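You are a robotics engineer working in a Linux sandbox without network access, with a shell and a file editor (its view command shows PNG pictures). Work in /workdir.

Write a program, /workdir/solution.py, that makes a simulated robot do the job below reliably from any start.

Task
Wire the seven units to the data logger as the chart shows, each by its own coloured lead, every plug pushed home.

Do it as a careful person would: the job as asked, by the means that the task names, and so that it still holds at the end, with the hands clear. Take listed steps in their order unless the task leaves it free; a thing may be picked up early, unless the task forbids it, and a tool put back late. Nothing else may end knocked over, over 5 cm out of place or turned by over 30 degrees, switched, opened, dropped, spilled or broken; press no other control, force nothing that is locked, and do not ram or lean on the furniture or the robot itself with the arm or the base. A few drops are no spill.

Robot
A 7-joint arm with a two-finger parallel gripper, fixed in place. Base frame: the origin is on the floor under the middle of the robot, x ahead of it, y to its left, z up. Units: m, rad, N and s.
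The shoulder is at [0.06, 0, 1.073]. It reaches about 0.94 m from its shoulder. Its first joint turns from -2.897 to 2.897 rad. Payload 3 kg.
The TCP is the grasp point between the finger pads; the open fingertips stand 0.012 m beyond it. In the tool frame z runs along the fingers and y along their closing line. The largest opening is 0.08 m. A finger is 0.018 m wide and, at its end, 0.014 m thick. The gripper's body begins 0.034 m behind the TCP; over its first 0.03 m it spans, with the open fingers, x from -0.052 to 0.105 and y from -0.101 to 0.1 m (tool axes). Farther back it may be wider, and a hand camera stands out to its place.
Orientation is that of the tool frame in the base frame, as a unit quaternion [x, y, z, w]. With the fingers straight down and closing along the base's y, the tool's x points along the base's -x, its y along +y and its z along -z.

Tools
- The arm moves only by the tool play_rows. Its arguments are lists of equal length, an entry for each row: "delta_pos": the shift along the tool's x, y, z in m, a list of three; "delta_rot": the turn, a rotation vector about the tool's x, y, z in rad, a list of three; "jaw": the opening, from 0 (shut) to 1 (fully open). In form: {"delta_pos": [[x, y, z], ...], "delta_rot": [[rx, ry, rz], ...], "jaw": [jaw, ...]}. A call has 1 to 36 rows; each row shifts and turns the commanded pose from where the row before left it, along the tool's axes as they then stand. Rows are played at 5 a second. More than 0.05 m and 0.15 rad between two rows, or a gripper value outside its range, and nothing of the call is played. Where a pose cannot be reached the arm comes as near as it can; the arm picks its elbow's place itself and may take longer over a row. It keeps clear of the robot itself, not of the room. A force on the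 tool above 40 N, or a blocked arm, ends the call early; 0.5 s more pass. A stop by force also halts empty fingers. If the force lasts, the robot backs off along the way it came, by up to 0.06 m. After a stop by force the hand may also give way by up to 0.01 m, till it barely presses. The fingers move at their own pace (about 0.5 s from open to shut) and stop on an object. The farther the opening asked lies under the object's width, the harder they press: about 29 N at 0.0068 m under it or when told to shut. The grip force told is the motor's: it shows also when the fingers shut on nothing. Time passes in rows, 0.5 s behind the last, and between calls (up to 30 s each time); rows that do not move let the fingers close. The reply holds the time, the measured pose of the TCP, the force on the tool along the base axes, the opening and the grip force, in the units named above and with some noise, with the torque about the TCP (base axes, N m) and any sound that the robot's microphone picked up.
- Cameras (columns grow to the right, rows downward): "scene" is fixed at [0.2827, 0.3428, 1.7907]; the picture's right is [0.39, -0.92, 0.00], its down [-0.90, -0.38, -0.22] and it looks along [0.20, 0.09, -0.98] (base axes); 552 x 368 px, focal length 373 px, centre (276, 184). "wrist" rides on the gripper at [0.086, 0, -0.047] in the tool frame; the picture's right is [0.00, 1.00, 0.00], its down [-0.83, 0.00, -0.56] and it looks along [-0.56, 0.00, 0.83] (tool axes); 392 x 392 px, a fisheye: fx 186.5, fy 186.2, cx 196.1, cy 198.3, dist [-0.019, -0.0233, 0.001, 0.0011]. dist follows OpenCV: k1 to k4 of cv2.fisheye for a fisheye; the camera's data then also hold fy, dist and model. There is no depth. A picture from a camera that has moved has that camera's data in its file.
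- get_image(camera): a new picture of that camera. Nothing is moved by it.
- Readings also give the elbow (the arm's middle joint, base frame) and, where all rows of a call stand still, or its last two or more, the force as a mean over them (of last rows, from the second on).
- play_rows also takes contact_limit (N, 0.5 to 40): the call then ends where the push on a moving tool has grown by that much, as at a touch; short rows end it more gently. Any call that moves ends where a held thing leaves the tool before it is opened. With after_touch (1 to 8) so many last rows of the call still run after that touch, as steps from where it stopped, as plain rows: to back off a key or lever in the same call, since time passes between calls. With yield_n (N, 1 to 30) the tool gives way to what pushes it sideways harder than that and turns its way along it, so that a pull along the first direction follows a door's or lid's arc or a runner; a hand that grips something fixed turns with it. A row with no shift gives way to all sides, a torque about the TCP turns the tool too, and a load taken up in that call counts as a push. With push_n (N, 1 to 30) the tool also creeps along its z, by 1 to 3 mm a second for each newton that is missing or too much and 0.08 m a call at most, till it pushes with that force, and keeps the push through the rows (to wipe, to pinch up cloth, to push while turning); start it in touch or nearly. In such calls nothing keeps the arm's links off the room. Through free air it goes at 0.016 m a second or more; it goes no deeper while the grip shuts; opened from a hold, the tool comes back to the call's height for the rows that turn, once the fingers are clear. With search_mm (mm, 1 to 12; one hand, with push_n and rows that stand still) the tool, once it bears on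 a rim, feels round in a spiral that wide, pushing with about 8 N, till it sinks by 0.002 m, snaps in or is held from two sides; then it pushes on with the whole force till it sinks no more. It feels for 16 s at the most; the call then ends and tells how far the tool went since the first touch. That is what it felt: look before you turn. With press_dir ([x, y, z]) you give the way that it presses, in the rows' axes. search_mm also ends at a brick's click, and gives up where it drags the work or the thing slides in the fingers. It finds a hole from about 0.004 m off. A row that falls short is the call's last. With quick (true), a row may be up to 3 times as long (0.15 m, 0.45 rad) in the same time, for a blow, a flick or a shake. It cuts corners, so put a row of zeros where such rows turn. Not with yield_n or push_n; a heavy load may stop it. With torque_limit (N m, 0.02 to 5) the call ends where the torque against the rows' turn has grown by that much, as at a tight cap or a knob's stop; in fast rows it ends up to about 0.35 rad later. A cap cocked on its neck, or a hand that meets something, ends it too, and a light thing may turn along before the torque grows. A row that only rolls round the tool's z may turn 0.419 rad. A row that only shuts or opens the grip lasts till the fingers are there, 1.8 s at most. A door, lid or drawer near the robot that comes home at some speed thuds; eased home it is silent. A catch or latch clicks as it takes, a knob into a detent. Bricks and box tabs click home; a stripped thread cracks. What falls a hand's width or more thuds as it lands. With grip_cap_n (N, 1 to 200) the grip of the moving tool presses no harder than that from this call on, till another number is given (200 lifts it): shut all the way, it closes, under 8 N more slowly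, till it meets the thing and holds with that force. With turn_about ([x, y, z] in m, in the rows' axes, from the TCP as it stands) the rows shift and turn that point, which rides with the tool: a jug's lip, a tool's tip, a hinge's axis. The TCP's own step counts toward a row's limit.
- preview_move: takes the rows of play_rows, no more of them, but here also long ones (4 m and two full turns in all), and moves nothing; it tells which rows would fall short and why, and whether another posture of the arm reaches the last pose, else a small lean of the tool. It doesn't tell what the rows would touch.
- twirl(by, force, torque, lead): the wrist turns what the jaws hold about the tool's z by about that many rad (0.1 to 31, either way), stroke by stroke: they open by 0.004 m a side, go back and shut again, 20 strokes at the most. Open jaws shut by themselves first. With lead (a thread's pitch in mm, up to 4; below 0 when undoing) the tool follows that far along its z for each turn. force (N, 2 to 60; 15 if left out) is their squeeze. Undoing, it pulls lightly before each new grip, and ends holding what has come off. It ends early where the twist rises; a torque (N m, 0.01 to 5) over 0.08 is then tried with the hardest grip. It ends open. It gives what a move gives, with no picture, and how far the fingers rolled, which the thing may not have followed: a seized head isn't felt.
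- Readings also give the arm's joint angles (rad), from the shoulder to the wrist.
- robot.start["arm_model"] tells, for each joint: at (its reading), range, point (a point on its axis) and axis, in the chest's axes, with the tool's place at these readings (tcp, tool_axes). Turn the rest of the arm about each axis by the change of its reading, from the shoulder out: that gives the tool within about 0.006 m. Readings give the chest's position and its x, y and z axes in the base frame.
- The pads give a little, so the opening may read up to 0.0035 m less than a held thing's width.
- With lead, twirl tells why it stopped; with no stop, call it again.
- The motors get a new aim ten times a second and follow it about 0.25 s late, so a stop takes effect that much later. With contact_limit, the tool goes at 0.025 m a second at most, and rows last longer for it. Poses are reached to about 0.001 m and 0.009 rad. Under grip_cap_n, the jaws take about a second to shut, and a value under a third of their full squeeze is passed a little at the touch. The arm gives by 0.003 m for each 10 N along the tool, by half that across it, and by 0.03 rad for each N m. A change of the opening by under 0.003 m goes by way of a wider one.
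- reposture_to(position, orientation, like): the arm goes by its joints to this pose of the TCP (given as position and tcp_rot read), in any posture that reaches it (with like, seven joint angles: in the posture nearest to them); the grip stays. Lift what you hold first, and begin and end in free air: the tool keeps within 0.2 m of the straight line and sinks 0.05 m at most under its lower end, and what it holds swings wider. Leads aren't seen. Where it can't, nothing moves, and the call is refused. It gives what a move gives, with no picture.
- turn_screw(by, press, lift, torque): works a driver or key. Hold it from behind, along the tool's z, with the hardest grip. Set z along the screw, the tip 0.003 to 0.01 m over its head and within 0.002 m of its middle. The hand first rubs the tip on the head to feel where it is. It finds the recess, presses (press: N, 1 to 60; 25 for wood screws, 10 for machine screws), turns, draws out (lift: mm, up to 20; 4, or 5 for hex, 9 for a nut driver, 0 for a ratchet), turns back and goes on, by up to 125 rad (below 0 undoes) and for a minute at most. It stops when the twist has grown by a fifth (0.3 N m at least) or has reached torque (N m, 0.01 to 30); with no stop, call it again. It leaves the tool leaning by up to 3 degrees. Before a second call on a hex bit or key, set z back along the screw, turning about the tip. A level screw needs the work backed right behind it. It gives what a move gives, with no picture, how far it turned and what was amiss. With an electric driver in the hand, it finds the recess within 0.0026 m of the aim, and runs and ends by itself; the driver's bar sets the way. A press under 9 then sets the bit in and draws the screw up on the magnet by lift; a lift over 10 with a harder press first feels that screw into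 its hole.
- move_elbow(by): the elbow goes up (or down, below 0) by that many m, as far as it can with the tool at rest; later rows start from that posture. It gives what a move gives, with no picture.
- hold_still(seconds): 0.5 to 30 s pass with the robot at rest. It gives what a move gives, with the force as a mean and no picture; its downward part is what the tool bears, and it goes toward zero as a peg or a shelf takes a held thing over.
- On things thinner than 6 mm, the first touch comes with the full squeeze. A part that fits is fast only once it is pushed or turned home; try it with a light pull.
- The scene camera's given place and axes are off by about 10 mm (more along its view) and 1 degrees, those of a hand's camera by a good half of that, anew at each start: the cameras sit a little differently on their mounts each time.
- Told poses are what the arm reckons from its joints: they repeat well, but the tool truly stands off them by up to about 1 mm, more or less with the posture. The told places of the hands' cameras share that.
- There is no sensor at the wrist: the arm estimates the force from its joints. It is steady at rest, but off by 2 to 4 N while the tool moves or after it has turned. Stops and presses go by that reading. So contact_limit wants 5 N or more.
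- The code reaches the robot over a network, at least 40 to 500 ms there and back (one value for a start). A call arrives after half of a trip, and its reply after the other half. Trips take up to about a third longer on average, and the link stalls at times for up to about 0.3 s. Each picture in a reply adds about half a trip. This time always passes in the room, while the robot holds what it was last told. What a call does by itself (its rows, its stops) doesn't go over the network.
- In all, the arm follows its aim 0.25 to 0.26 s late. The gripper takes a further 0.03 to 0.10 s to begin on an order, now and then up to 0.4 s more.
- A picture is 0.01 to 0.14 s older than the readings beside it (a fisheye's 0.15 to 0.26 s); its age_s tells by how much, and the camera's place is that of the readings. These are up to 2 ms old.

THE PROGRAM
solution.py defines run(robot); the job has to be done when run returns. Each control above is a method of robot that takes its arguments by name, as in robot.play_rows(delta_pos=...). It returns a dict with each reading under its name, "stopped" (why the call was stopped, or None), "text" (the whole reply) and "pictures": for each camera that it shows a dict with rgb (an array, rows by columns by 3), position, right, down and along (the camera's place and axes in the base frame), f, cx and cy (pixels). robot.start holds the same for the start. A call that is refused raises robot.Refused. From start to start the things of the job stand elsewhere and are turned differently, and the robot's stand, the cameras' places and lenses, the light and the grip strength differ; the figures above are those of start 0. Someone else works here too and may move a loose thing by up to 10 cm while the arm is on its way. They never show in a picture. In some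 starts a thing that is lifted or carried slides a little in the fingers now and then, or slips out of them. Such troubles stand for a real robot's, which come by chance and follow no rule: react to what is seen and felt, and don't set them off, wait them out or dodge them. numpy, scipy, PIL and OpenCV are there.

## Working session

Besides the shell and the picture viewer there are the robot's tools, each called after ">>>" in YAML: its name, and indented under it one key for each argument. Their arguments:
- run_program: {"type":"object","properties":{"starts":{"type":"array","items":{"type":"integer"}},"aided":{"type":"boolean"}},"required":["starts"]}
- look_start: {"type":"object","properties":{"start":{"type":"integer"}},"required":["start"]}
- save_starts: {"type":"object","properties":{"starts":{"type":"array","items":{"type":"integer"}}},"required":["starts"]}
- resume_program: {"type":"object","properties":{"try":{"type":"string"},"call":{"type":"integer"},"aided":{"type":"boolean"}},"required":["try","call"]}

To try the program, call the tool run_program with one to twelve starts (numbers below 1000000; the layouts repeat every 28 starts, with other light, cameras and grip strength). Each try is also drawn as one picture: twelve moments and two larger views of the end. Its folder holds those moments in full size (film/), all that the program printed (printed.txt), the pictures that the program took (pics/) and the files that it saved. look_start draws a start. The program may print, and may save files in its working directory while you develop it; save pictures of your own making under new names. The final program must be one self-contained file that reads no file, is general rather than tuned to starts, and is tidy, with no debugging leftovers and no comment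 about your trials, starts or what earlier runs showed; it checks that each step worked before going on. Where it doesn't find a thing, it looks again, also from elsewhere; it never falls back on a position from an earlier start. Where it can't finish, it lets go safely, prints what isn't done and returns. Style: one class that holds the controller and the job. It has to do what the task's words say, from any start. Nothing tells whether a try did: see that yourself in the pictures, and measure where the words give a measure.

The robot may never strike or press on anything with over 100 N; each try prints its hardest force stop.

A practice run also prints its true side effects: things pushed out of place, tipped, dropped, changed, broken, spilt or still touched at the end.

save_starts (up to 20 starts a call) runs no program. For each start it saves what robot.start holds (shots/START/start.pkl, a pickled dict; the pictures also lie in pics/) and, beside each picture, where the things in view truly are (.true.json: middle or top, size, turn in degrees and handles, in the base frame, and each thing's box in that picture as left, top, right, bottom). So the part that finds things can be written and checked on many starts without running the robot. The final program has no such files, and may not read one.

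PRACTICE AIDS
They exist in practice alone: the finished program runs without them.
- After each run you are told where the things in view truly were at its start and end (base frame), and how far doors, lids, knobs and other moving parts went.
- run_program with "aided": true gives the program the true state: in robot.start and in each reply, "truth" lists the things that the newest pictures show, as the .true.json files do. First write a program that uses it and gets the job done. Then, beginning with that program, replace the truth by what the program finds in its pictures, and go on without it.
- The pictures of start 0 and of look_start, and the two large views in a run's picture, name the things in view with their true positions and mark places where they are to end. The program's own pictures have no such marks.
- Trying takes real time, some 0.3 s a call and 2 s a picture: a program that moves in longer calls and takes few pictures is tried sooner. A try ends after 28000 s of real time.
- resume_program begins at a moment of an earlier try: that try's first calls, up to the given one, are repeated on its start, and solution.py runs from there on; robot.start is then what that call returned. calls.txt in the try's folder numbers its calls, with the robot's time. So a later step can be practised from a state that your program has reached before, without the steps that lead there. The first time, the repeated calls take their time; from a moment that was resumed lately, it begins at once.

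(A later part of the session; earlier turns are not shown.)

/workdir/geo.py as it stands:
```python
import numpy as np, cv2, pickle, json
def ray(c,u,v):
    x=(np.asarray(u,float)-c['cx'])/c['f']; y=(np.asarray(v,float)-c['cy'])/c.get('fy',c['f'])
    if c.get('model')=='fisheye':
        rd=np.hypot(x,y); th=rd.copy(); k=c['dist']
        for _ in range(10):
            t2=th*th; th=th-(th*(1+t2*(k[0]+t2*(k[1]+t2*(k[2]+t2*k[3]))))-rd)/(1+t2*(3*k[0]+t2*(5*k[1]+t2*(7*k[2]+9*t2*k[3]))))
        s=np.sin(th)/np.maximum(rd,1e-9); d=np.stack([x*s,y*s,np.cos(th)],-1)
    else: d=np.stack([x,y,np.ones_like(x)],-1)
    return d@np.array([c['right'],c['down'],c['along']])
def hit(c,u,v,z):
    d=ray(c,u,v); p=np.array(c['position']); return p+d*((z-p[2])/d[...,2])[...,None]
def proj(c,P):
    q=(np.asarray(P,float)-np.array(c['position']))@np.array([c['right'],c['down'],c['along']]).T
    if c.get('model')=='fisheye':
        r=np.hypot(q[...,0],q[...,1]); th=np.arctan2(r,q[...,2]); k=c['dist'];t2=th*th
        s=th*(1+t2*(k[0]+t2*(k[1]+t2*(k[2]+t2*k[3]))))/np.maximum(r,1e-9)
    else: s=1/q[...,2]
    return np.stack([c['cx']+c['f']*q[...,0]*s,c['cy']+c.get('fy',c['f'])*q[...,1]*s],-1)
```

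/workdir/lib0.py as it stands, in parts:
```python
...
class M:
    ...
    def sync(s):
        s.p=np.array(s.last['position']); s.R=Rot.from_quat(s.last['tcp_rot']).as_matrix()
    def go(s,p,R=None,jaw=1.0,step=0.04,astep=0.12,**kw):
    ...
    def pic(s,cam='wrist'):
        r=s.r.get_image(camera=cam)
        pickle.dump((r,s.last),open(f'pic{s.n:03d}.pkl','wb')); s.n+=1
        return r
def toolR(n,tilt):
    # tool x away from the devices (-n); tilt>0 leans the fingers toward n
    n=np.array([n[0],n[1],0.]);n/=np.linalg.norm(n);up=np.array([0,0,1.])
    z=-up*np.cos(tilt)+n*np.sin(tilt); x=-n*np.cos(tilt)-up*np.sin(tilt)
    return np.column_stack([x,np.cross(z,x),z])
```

```bash
cd /workdir; ls runs/003_start0 runs/003_start0/pics; head -c 3000 runs/003_start0/printed.txt; cat runs/003_start0/calls.txt | head -8; python3 -c "
import cv2,numpy as np,glob
fs=sorted(glob.glob('runs/003_start0/pics/*wrist.png'))
ims=[cv2.imread(f) for f in fs][-12:]
cv2.imwrite('v/b.png',np.vstack([np.hstack(ims[i*4:i*4+4]) for i in range(3)]))
"
```

```text
runs/003_start0:
calls.txt
film
film.png
pic000.pkl
pic001.pkl
pic002.pkl
pic003.pkl
pic004.pkl
pic005.pkl
pic006.pkl
pic007.pkl
pic008.pkl
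pic009.pkl
pic010.pkl
pic011.pkl
pic012.pkl
pics
printed.txt
solution.py

runs/003_start0/pics:
000_scene.json
000_scene.png
000_wrist.json
000_wrist.png
002_wrist.json
002_wrist.png
003_scene.json
003_scene.png
007_wrist.json
007_wrist.png
009_wrist.json
009_wrist.png
011_wrist.json
011_wrist.png
014_wrist.json
014_wrist.png
016_wrist.json
016_wrist.png
018_wrist.json
018_wrist.png
021_wrist.json
021_wrist.png
023_wrist.json
023_wrist.png
025_wrist.json
025_wrist.png
027_wrist.json
027_wrist.png
030_wrist.json
030_wrist.png
go [0.5346 0.2996 0.99  ] err [ 0.5 -0.8  0.3] [0.0019 0.0007 0.0002] None [] 2.8 [-1.1, 1.6, -1.2]
time_s: 2.8
position: [0.5351, 0.2988, 0.9903]
tcp_rot: [-0.373, 0.928, 0.001, 0.0]
wrist_force: [-1.1, 1.6, -1.2]
moment: [-0.32, -0.12, -0.18]
width: 0.08
finger_force: 0.0
joint angles: [0.363, 0.134, 0.202, 2.121, -0.033, 0.89, -0.18]
elbow: [0.169, 0.059, 1.375]
joints allow a turn about the tool's z of: [2.269, -3.491]
chest position: [-0.0002, -0.0001, 1.073]
chest axes: [[1.0, 0.0, 0.0], [0.0, 1.0, 0.0], [0.0, 0.0, 1.0]]
dict_keys(['stopped', 'text', 'taken', 'truth', 'pictures'])
taken
[{'name': 'red lead', 'centre': [0.348, 0.452, 0.745], 'corners': [[0.272, 0.395, 0.742], [0.299, 0.372, 0.742], [0.417, 0.517, 0.749], [0.401, 0.568, 0.746]], 'top_z': 0.75}, {'name': 'red plug', 'centre': [0.413, 0.588, 0.746], 'size': [0.012, 0.012, 0.052], 'yaw': -30.0, 'tilt': 90, 'foot_top_z': [0.74, 0.752]}, {'name': 'red plug', 'centre': [0.423, 0.54, 0.747], 'size': [0.012, 0.012, 0.052], 'yaw': -16.0, 'tilt': 86, 'foot_top_z': [0.739, 0.755]}, {'name': 'green lead', 'centre': [0.187, 0.62, 0.743], 'corners': [[0.107, 0.568, 0.742], [0.299, 0.64, 0.746], [0.281, 0.685, 0.746], [0.093, 0.605, 0.742]], 'top_z': 0.746}, {'name': 'green plug', 'centre': [0.3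, 0.693, 0.746], 'size': [0.018, 0.012, 0.047], 'yaw': -67.0, 'tilt': 90, 'foot_top_z': [0.74, 0.752]}, {'name': 'green plug', 'centre': [0.319, 0.649, 0.746], 'size': [0.018, 0.012, 0.047], 'yaw': -67.0, 'tilt': 90, 'foot_top_z': [0.74, 0.752]}, {'name': 'yellow lead', 'centre': [0.458, 0.371, 0.744], 'corners': [[0.375, 0.321, 0.742], [0.563, 0.4, 0.747], [0.553, 0.439, 0.746], [0.365, 0.354, 0.742]], 'top_z': 0.747}, {'name': 'yellow plug', 'centre': [0.575, 0.45, 0.746], 'size': [0.012, 0.012, 0.052], 'yaw': -62.0, 'tilt': 90, 'foot_top_z': [0.74, 0.752]}, {'name': 'yellow plug', 'centre': [0.584, 0.412, 0.746], 'size': [0.012, 0.012, 0.052], 'yaw': -60.0, 'tilt': 88, 'foot_top_z': [0.74, 0.753]}, {'name': 'blue lead', 'centre': [0.353, 0.392, 0.744], 'corners': [[0.275, 0.337, 0.745], [0.301, 0.313, 0.742], [0.46, 0.456, 0.747], [0.413, 0.468, 0.747]], 'top_z': 0.747}, {'name': 'blue plug', 'centre': [0.435, 0.477, 0.747], 'size': [0.016, 0.014, 0.051], 'yaw': -66.0, 'tilt': 90, 'foot_top_z': [0.74, 0.754]}, {'name': 'blue plug', 'centre': [0.478, 0.471, 0.747], 'size': [0.016, 0.014, 0.051], 'yaw': -49.0, 'tilt': 90, 'foot_top_z': [0.74, 0.754]}, {'name': 'white lead', 'centre': [0.674, 0.16, 0.743], 'corners': [[0.615, 0.084, 0.742], [0.642, 0.068, 0.742], [0.747, 0.248, 0.746], [0.705, 0.27, 0.746]], 'top_z': 0.746}, {'name': 'white plug', 'centre': [0.757, 0.267, 0.746], 'size': [0.018, 0.012, 0.047], 'yaw': -28.0, 'tilt': 90, 'foot_top_z': [0.74, 0.752]}, {'name': 'white plug', 'centre': [0.715, 0.289, 0.746], 'size': [0.018, 0.012, 0.047], 'yaw': -28.0, 'tilt': 90, 'foot_top_z': [0.74, 0.752]}, {'name': 'purple lead', 'centre': [0.509, 0.35, 0.744], 'corners': [[0.415, 0.351, 0.749], [0.601 2.8 s play_rows
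2 2.9 s get_image
3 3.2 s get_image
4 6.4 s play_rows
5 8.6 s play_rows
6 8.8 s get_image
7 10.3 s play_rows
8 10.5 s get_image
```

View /workdir/v/b.png

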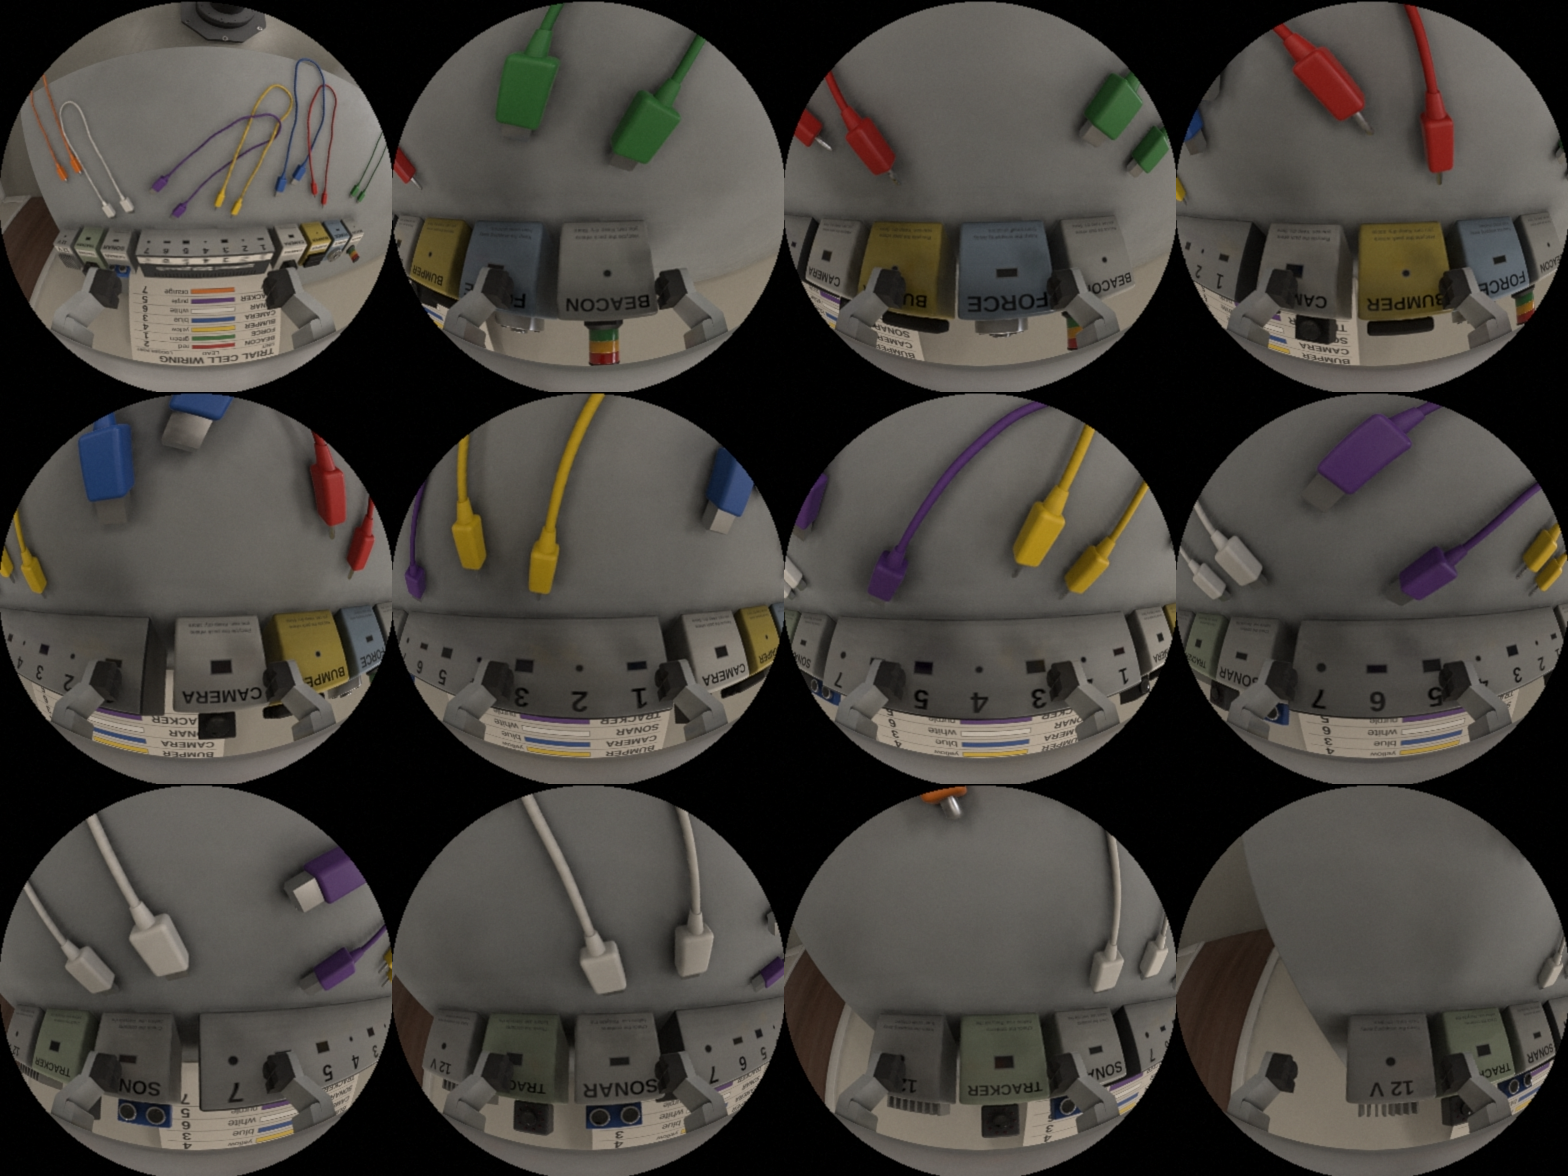

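View /workdir/runs/003_start0/film.png

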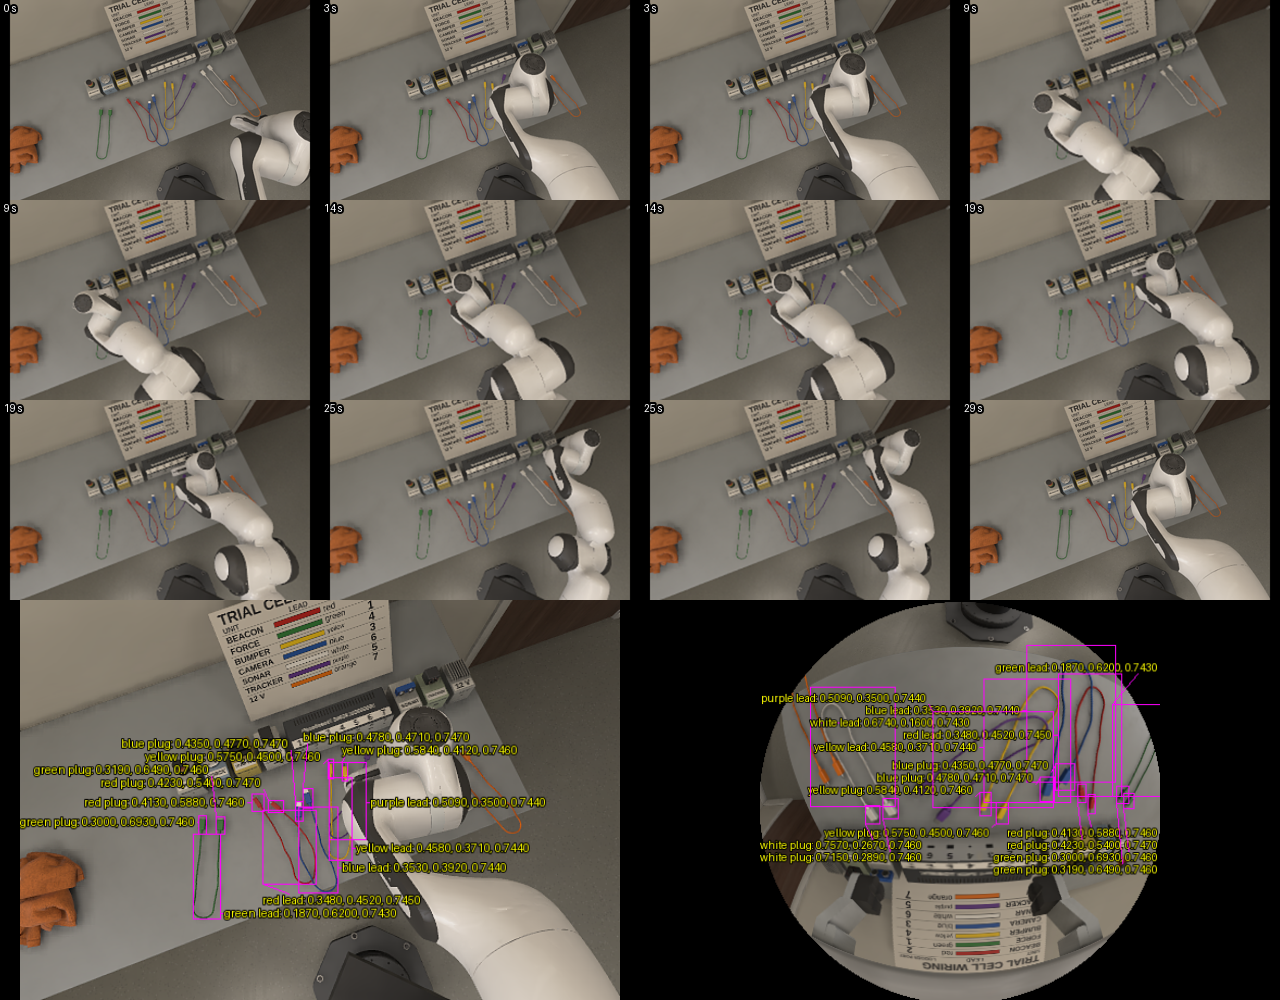

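```bash
cd /workdir; cat > t1.py <<'E'
from geo import *
O=np.array([0.679,0.438,0.74]);a=np.array([0.692,-0.722,0]);a/=np.linalg.norm(a);n=np.array([-a[1],a[0],0]);up=np.array([0,0,1.])
out=[]
for i,s in enumerate([-0.42,-0.34,-0.26,-0.19,-0.1,-0.02,0.06,0.12,0.19,0.26,0.33]):
    r,l=pickle.load(open(f'runs/003_start0/pic{i+2:03d}.pkl','rb'));c=r['pictures']['wrist']
    U,V=np.meshgrid(np.arange(-0.06,0.06,0.0003)+s,np.arange(0.11,-0.01,-0.0003))
    P=O+U[...,None]*a+V[...,None]*up
    uv=proj(c,P).astype(np.float32)
    im=cv2.remap(c['rgb'],uv[...,0],uv[...,1],cv2.INTER_CUBIC)[...,::-1]
    out.append(np.clip(im*1.8,0,255).astype(np.uint8))
    R=__import__('scipy.spatial.transform',fromlist=['x']).Rotation.from_quat(l['tcp_rot']).as_matrix()
    print(R.T@(c['position']-l['position']),R.T@c['along'],R.T@c['right'],c['age_s'])
out.append(out[-1]*0)
cv2.imwrite('v/b.png',np.vstack([np.hstack(out[i*4:i*4+4]) for i in range(3)]))
E
python3 t1.py
```

```text
[ 0.08464165  0.00055514 -0.04830242] [-0.56314002  0.00103009  0.82644092] [ 1.35515221e-03  9.99974556e-01 -2.48236097e-04] 0.174
[ 0.08479871  0.00059713 -0.04790608] [-0.56174582  0.00164711  0.82730236] [ 1.57108623e-03  9.99967006e-01 -8.77186915e-04] 0.157
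[ 0.08411681 -0.00037803 -0.048116  ] [-0.56203855  0.00158209  0.82707856] [ 1.50522383e-03  1.00003943e+00 -8.56767804e-04] 0.185
[ 0.08495985  0.00047837 -0.04798171] [-5.63176093e-01  7.47557434e-04  8.26346719e-01] [1.40639476e-03 1.00004607e+00 1.54579223e-04] 0.167
[ 0.08472112  0.00104824 -0.04832559] [-0.56335965  0.0011756   0.82619478] [ 1.91782796e-03  1.00003248e+00 -1.06670549e-04] 0.184
[ 0.08468896  0.00084    -0.04768872] [-0.56290966  0.00095399  0.82647478] [1.81193234e-03 1.00003571e+00 3.03539014e-05] 0.178
[ 0.08484558  0.00097537 -0.04815471] [-0.56290627  0.00109537  0.82647407] [1.91050336e-03 1.00010444e+00 1.04912750e-04] 0.162
[ 0.08481967  0.00034807 -0.04776204] [-0.56362561  0.00182467  0.82598645] [ 0.00150916  0.99996883 -0.00116957] 0.178
[ 8.52599700e-02 -3.21886567e-06 -4.83469492e-02] [-0.56298268 -0.00194079  0.82637582] [-6.41529306e-04  9.99983597e-01  1.89080013e-03] 0.19
[ 0.08541331  0.00030444 -0.04799963] [-0.56325257 -0.0017326   0.8262172 ] [-4.65387696e-04  9.99978911e-01  1.87362818e-03] 0.158
[ 0.08542364  0.00063316 -0.04713938] [-5.62116866e-01 -5.43380799e-04  8.27161697e-01] [1.11453499e-05 9.99965332e-01 6.44332241e-04] 0.16
```

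View /workdir/v/b.png

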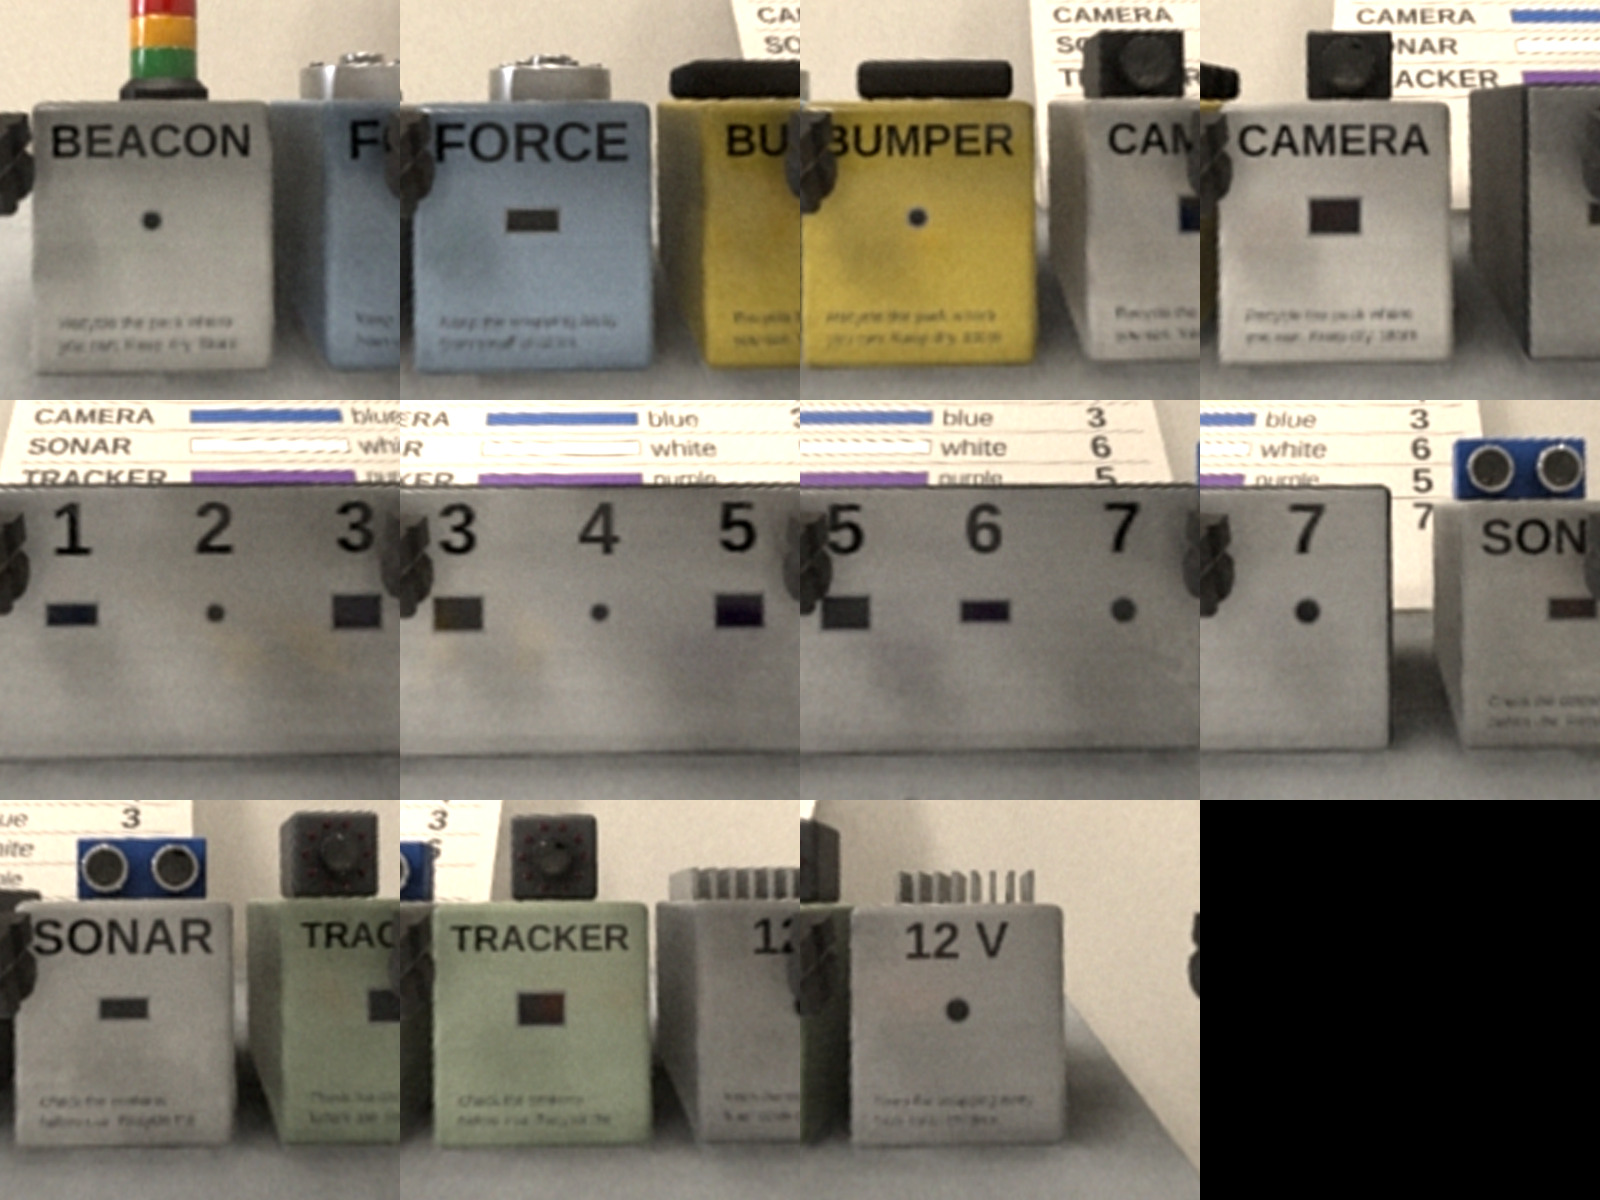

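```bash
cd /workdir; cat lib0.py > solution.py; cat >> solution.py <<'E'
def run(robot):
    m=M(robot)
    O=np.array([0.679,0.438,0.74]);a=np.array([0.692,-0.722,0]);n=np.array([0.722,0.692,0]);up=np.array([0,0,1.])
    def rz(v,t): return Rot.from_rotvec([0,0,t]).apply(v)
    def still(j=1.0):
        m.last=robot.play_rows(delta_pos=[[0,0,0]]*2,delta_rot=[[0,0,0]]*2,jaw=[j]*2)
    m.go(O-0.2*n+0.25*up,toolR(n,0))
    # calibration views
    for s,d,h,yaw,tilt,roll in [(0,0.1,0.12,0,0.3,0),(0,0.06,0.08,0,0.0,0),(0,0.05,0.09,0.6,0.3,0),(0,0.05,0.09,-0.6,0.3,0),(0,0.06,0.12,0,0.6,0),(0.0,0.06,0.11,0,0.3,0.4),(0,0.06,0.11,0,0.3,-0.4),(0,0.12,0.06,0,0.2,0),(0,0.14,0.06,0,-0.3,0)]:
        R=toolR(rz(n,yaw),tilt)@Rot.from_rotvec([roll,0,0]).as_matrix()
        m.go(O-d*n+s*a+h*up,R); still(); m.pic()
    m.go(O-0.2*n-0.3*a+0.12*up,toolR(n,0))
    m.go(O-0.25*n-0.6*a+0.1*up,toolR(n,-0.4))
    for j in [1,0.5,0.2,0]:
        still(j); still(j); m.pic(); print(m.last['width'])
    # green plug
    for c,yaw in [((0.3,0.693),-67),((0.413,0.588),-30),((0.435,0.477),-66)]:
        h=rz([1,0,0],np.radians(yaw+90)); c=np.array([*c,0.74])
        m.go(c+0.1*up,toolR(h,0),jaw=0.45)
        m.go(c+0.05*h+0.03*up,toolR(h,0),jaw=0.45); still(0.45); m.pic()
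        m.go(c+0.05*up,toolR(rz(h,1.3),0),jaw=0.45)
        m.go(c+0.03*up,toolR(rz(h,1.3),0.2),jaw=0.45); still(0.45); m.pic()
        m.go(c+0.05*up,toolR(h,0.26),jaw=0.45)
        m.go(c+0.03*up,toolR(h,0.26),jaw=0.45); still(0.45); m.pic()
        m.go(c+0.005*up,toolR(h,0.26),jaw=0.45,step=0.003,contact_limit=6); print(m.last['text']); m.sync()
        m.go(m.p+0.0015*up,toolR(h,0.26),jaw=0.45); still(0.45); m.pic()
        p0=m.p.copy()
        still(0); still(0); print(m.last['text']); m.pic()
        m.go(m.p+0.04*up,jaw=0); still(0); r=m.pic(); print(m.last['text']); print([t for t in r['truth'] if 'plug' in t['name'] and t['centre'][2]>0.76])
        m.go(p0,jaw=0,step=0.01); still(0.45); still(0.45)
        m.go(p0+0.08*up,jaw=0.45)
E
```

```text
(no output)
```

>>> run_program:
  starts: [0]
  aided: true

```text
start 0: the program ran to its end; ended at 135 s after 120 calls; force stops 2, the hardest at 40 N; side effects: none; picture: runs/004_start0/film.png
truly, at the start (base frame, m): red lead middle [0.348, 0.452, 0.745]; red plug middle [0.413, 0.588, 0.746], turned -30.0 degrees; red plug middle [0.423, 0.54, 0.747], turned -16.0 degrees; green lead middle [0.187, 0.62, 0.743]; green plug middle [0.3, 0.693, 0.746], turned -67.0 degrees; green plug middle [0.319, 0.649, 0.746], turned -67.0 degrees; yellow lead middle [0.458, 0.371, 0.744]; yellow plug middle [0.575, 0.45, 0.746], turned -62.0 degrees; yellow plug middle [0.584, 0.412, 0.746], turned -60.0 degrees; blue lead middle [0.353, 0.392, 0.744]; blue plug middle [0.435, 0.477, 0.747], turned -66.0 degrees; blue plug middle [0.478, 0.471, 0.747], turned -49.0 degrees; white lead middle [0.674, 0.16, 0.743]; white plug middle [0.757, 0.267, 0.746], turned -28.0 degrees; white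 plug middle [0.715, 0.289, 0.746], turned -28.0 degrees; purple lead middle [0.509, 0.35, 0.744]
truly, at the end (base frame, m): red lead middle [0.339, 0.457, 0.743]; red plug middle [0.41, 0.581, 0.746], turned -36.0 degrees; red plug middle [0.446, 0.537, 0.746], turned -46.0 degrees; green lead middle [0.186, 0.621, 0.743]; green plug middle [0.299, 0.693, 0.746], turned -67.0 degrees; green plug middle [0.319, 0.649, 0.746], turned -67.0 degrees; yellow lead middle [0.458, 0.371, 0.744]; yellow plug middle [0.575, 0.45, 0.746], turned -62.0 degrees; yellow plug middle [0.584, 0.412, 0.746], turned -60.0 degrees; blue lead middle [0.352, 0.392, 0.744]; blue plug middle [0.437, 0.479, 0.747], turned -66.0 degrees; blue plug middle [0.478, 0.469, 0.747], turned -49.0 degrees; white lead middle [0.674, 0.16, 0.743]; white plug middle [0.757, 0.267, 0.746], turned -28.0 degrees; white plug middle [0.715, 0.289, 0.746], turned -28.0 degrees; purple lead middle [0.509, 0.35, 0.744]
0041 0.0005 0.0002] None [] 119.5 [0.7, 0.5, -0.8]
go [0.435 0.477 0.745] err [-0.6  0.6 13. ] [0.0037 0.0024 0.0002] stopped in row 7: the force on the tool changed by as much as was asked; the commanded pose now lies on the row's line, as far along as the tool got [] 122.9 [0.2, -0.5, 2.8]
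time_s: 122.9
position: [0.4344, 0.4776, 0.758]
tcp_rot: [-0.206, 0.97, 0.029, 0.126]
wrist_force: [0.2, -0.5, 2.8]
moment: [0.0, 0.08, -0.35]
width: 0.0362
finger_force: 0.1
joint angles: [1.258, 0.707, -0.293, 2.1, 0.279, 0.147, 0.363]
elbow: [0.1639, 0.245, 1.262]
joints allow a turn about the tool's z of: [2.269, -5.061]
chest position: [-0.0002, -0.0002, 1.073]
chest axes: [[1.0, 0.0, 0.0], [0.0, 1.0, 0.0001], [0.0, -0.0001, 1.0]]
stops so far: 2, the hardest at 40 N
stopped in row 7: the force on the tool changed by as much as was asked; the commanded pose now lies on the row's line, as far along as the tool got
go [0.4344 0.4776 0.7595] err [ 0.5 -0.5 -0.7] [-0.0056 -0.0016 -0.0011] None [] 123.8 [0.0, -0.1, 1.0]
time_s: 127.5
position: [0.4348, 0.4772, 0.7589]
tcp_rot: [-0.206, 0.97, 0.025, 0.127]
wrist_force: [-0.3, -0.2, 0.7]
mean force: [-0.29, -0.25, 0.48]
moment: [-0.12, -0.12, -0.01]
width: 0.0151
finger_force: 29.1
joint angles: [1.272, 0.707, -0.309, 2.1, 0.274, 0.154, 0.37]
elbow: [0.1619, 0.246, 1.2619]
joints allow a turn about the tool's z of: [2.269, -5.061]
chest position: [-0.0002, -0.0001, 1.073]
chest axes: [[1.0, 0.0, 0.0], [0.0, 1.0, 0.0], [0.0, 0.0, 1.0]]
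stops so far: 2, the hardest at 40 N
go [0.4344 0.4776 0.7995] err [ 0.4 -0.6 -0.9] [-0.0037 -0.0012 -0.0009] None [] 128.8 [0.6, -1.1, -1.3]
time_s: 129.9
position: [0.4347, 0.4773, 0.7983]
tcp_rot: [-0.206, 0.97, 0.025, 0.127]
wrist_force: [0.7, -0.7, -0.9]
mean force: [0.44, -0.59, -0.95]
moment: [-0.12, -0.07, -0.21]
width: 0.0151
finger_force: 28.3
joint angles: [1.318, 0.613, -0.363, 2.136, 0.244, 0.216, 0.387]
elbow: [0.1499, 0.23, 1.287]
joints allow a turn about the tool's z of: [2.269, -4.887]
chest position: [-0.0002, -0.0001, 1.073]
chest axes: [[1.0, 0.0, 0.0], [0.0, 1.0, 0.0], [0.0, 0.0, 1.0]]
stops so far: 2, the hardest at 40 N
[{'name': 'blue plug', 'centre': [0.436, 0.478, 0.787], 'size': [0.016, 0.014, 0.051], 'yaw': -66.0, 'tilt': 91, 'foot_top_z': [0.779, 0.794]}]
go [0.4344 0.4776 0.7595] err [ 0.4 -0.1 -0.5] [-0.0033 -0.0031 -0.0009] None [] 131.8 [-0.2, 0.3, -0.3]
go [0.4344 0.4776 0.8395] err [-0.3 -0.6 -1.1] [-0.0037 -0.0012 -0.0009] None [] 135.2 [0.5, 0.9, -2.1]
```

```bash
cd /workdir; grep -E "^go|^width|^\[|^0\." runs/004_start0/printed.txt | cut -c1-220; python3 -c "
import cv2,numpy as np,glob,pickle
ims=[pickle.load(open(f,'rb'))[0]['pictures']['wrist']['rgb'][...,::-1] for f in sorted(glob.glob('runs/004_start0/pic*.pkl'))]
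print(len(ims))
a=ims[:12]
cv2.imwrite('v/a.png',np.vstack([np.hstack(a[i*4:i*4+4]) for i in range(3)]))
a=ims[13:]
a=[x[100:360,66:326] for x in a]
cv2.imwrite('v/b.png',np.vstack([np.hstack(a[i*6:i*6+6]) for i in range(3)]))
"
```

```text
go [0.5346 0.2996 0.99  ] err [-0.   0.3  0.3] [-0.0063 -0.0004  0.0002] None [] 2.0 [-2.2, 1.9, -1.0]
go [0.6068 0.3688 0.86  ] err [ 0.  -0.1 -0.6] [-0.      0.0013  0.0011] None [] 3.8 [-1.1, 0.3, -2.5]
go [0.6357 0.3965 0.82  ] err [0.2 0.  0.4] [-0.0015  0.0037 -0.0017] None [] 6.5 [-3.1, 0.2, -1.4]
go [0.6429 0.4034 0.83  ] err [-0.4  0.2  0.4] [-0.0022 -0.005   0.0038] None [] 9.7 [-2.8, 0.6, -1.6]
go [0.6429 0.4034 0.83  ] err [-0.1 -0.2  0.3] [-0.0006 -0.0023  0.0018] None [] 13.7 [-0.6, 0.0, -2.3]
go [0.6357 0.3965 0.86  ] err [-0.2 -0.4  0.3] [-0.0049 -0.0018  0.0023] None [] 17.0 [-2.3, -0.4, -0.2]
go [0.6357 0.3965 0.85  ] err [ 0.7 -0.2  0.5] [-0.0009 -0.      0.0004] None [] 20.1 [-2.0, 1.4, -1.3]
go [0.6357 0.3965 0.85  ] err [-0.8  2.   0.6] [-0.0009  0.0014  0.0072] None [] 23.5 [-1.9, 0.6, -1.2]
go [0.5924 0.355  0.8   ] err [0.1 0.4 0. ] [0.0008 0.0016 0.0022] None [] 26.4 [-2.2, 2.2, 0.1]
go [0.5779 0.3411 0.8   ] err [0.2 0.1 0.3] [-0.0012  0.0025  0.0027] None [] 29.4 [-1.3, 1.0, -2.4]
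go [0.327  0.5162 0.86  ] err [-0.7 -0.2 -0.2] [ 0.0007 -0.0019  0.0028] None [] 33.2 [-1.6, 1.5, -1.8]
go [0.0833 0.6982 0.84  ] err [-0.1 -1.  -0.2] [-0.0011 -0.0078 -0.    ] None [] 35.4 [-1.3, 1.6, -1.9]
0.08
0.04
0.016
0.0
go [0.3   0.693 0.84 ] err [0.3 0.1 0.6] [ 0.0024 -0.0016 -0.0008] None [] 47.8 [-1.6, 1.2, -1.6]
go [0.346  0.7125 0.77  ] err [-1.5  0.1  0.6] [ 0.0055 -0.007   0.0055] None [] 49.0 [-6.9, -4.2, 0.4]
go [0.3   0.693 0.79 ] err [0.4 0.4 0.5] [ 0.0015 -0.0013  0.0066] None [] 53.3 [-3.3, 1.7, -0.9]
go [0.3   0.693 0.77 ] err [ 0.1 -0.1 -0.4] [ 0.0033 -0.0031  0.0014] None [] 54.4 [-2.5, 2.0, -0.8]
go [0.3   0.693 0.79 ] err [0.2 0.  0.3] [ 0.0025  0.0027 -0.005 ] None [] 58.6 [-2.0, 1.1, -3.0]
go [0.3   0.693 0.77 ] err [-0.3  0.5  0.5] [0.0037 0.0029 0.0011] None [] 59.5 [-2.0, 0.2, -0.7]
go [0.3   0.693 0.745] err [-0.4 -0.1  9.4] [0.0017 0.0025 0.0008] stopped in row 8: the force on the tool changed by as much as was asked; the commanded pose now lies on the row's line, as far along as the tool got [] 6
width: 0.036
go [0.2996 0.6929 0.7559] err [ 0.4  0.5 -0.2] [0.0037 0.0029 0.0011] None [] 64.0 [-0.2, 0.5, 0.2]
width: 0.0172
go [0.2996 0.6929 0.7959] err [ 0.6 -0.1 -0.5] [ 0.0034 -0.0055  0.001 ] None [] 69.1 [0.5, -0.1, -2.1]
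width: 0.0172
[{'name': 'green plug', 'centre': [0.3, 0.693, 0.786], 'size': [0.018, 0.012, 0.047], 'yaw': -67.0, 'tilt': 90, 'foot_top_z': [0.78, 0.792]}]
go [0.2996 0.6929 0.7559] err [ 0.   0.3 -0.3] [ 0.0038 -0.0074  0.001 ] None [] 72.1 [0.0, 1.9, -2.1]
go [0.2996 0.6929 0.8359] err [-0.3 -0.3  0. ] [ 0.003  -0.0036  0.0011] None [] 75.5 [0.4, 0.3, -1.0]
go [0.413 0.588 0.84 ] err [ 0.2 -0.1  0.3] [ 0.0003 -0.0045  0.    ] None [] 77.5 [0.6, 0.4, 0.4]
go [0.438  0.6313 0.77  ] err [-1.9 -4.   5.8] [-0.0114 -0.0043  0.    ] stopped in row 3: the force on the tool passed its limit at 40 N (the readings are from after the stop); the commanded pose is now the measured one
go [0.413 0.588 0.79 ] err [-1.4 -4.2  5.8] [-0.0092  0.0039 -0.0004] None [] 83.2 [-0.1, 1.5, 0.1]
go [0.413 0.588 0.77 ] err [-2.3 -2.8  8.5] [-0.0016 -0.0103 -0.0023] None [] 84.3 [-1.0, 3.7, 1.9]
go [0.413 0.588 0.79 ] err [-1.6 -4.   6.7] [-0.0085  0.001  -0.0076] None [] 88.5 [0.5, 1.5, 0.9]
go [0.413 0.588 0.77 ] err [-2.4 -3.9  7.4] [-0.0076 -0.0011 -0.005 ] None [] 89.4 [-1.2, 0.4, 1.0]
go [0.413 0.588 0.745] err [-2.2 -4.1  9.3] [-0.0086  0.0006 -0.0049] stopped in row 9: the force on the tool passed its limit at 40 N (the readings are from after the stop); the commanded pose is now the measured one []
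width: 0.0362
go [0.4108 0.5839 0.7558] err [-0.6  0.2  0.3] [-0.0006  0.0046  0.0051] None [] 94.2 [1.0, 1.3, -2.5]
width: 0.0112
go [0.4108 0.5839 0.7958] err [ 0.  -0.1 -0.7] [-0.0033  0.0053  0.005 ] None [] 99.2 [-0.9, 0.7, -2.8]
width: 0.0112
[{'name': 'red plug', 'centre': [0.413, 0.589, 0.786], 'size': [0.012, 0.012, 0.052], 'yaw': -30.0, 'tilt': 90, 'foot_top_z': [0.78, 0.792]}]
go [0.4108 0.5839 0.7558] err [0.1 0.5 0.7] [-0.0006  0.0046  0.0051] None [] 102.2 [0.3, 0.8, -3.1]
go [0.4108 0.5839 0.8358] err [-0.2  0.1  0.4] [-0.0006  0.0046  0.0051] None [] 105.8 [0.7, 0.8, -1.0]
go [0.435 0.477 0.84 ] err [0.1 0.3 0.4] [-0.0008  0.0039 -0.0017] None [] 107.8 [1.3, 1.0, -2.6]
go [0.4807 0.4973 0.77  ] err [0.2 0.9 1.1] [-0.0012  0.0059  0.0022] None [] 109.0 [2.2, 1.4, -0.2]
go [0.435 0.477 0.79 ] err [-0.6  0.2  0.7] [-0.0054 -0.0032  0.0033] None [] 113.2 [1.5, 1.4, -0.5]
go [0.435 0.477 0.77 ] err [-0.6  0.5  0.6] [-0.0057  0.0029  0.003 ] None [] 114.3 [0.2, 1.5, -1.1]
go [0.435 0.477 0.79 ] err [-0.5  0.3  0.5] [0.0041 0.0005 0.0002] None [] 118.6 [1.7, 0.8, -2.3]
go [0.435 0.477 0.77 ] err [0.  0.  1.2] [0.0041 0.0005 0.0002] None [] 119.5 [0.7, 0.5, -0.8]
go [0.435 0.477 0.745] err [-0.6  0.6 13. ] [0.0037 0.0024 0.0002] stopped in row 7: the force on the tool changed by as much as was asked; the commanded pose now lies on the row's line, as far along as the tool got [] 1
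width: 0.0362
go [0.4344 0.4776 0.7595] err [ 0.5 -0.5 -0.7] [-0.0056 -0.0016 -0.0011] None [] 123.8 [0.0, -0.1, 1.0]
width: 0.0151
go [0.4344 0.4776 0.7995] err [ 0.4 -0.6 -0.9] [-0.0037 -0.0012 -0.0009] None [] 128.8 [0.6, -1.1, -1.3]
width: 0.0151
[{'name': 'blue plug', 'centre': [0.436, 0.478, 0.787], 'size': [0.016, 0.014, 0.051], 'yaw': -66.0, 'tilt': 91, 'foot_top_z': [0.779, 0.794]}]
go [0.4344 0.4776 0.7595] err [ 0.4 -0.1 -0.5] [-0.0033 -0.0031 -0.0009] None [] 131.8 [-0.2, 0.3, -0.3]
go [0.4344 0.4776 0.8395] err [-0.3 -0.6 -1.1] [-0.0037 -0.0012 -0.0009] None [] 135.2 [0.5, 0.9, -2.1]
31
```

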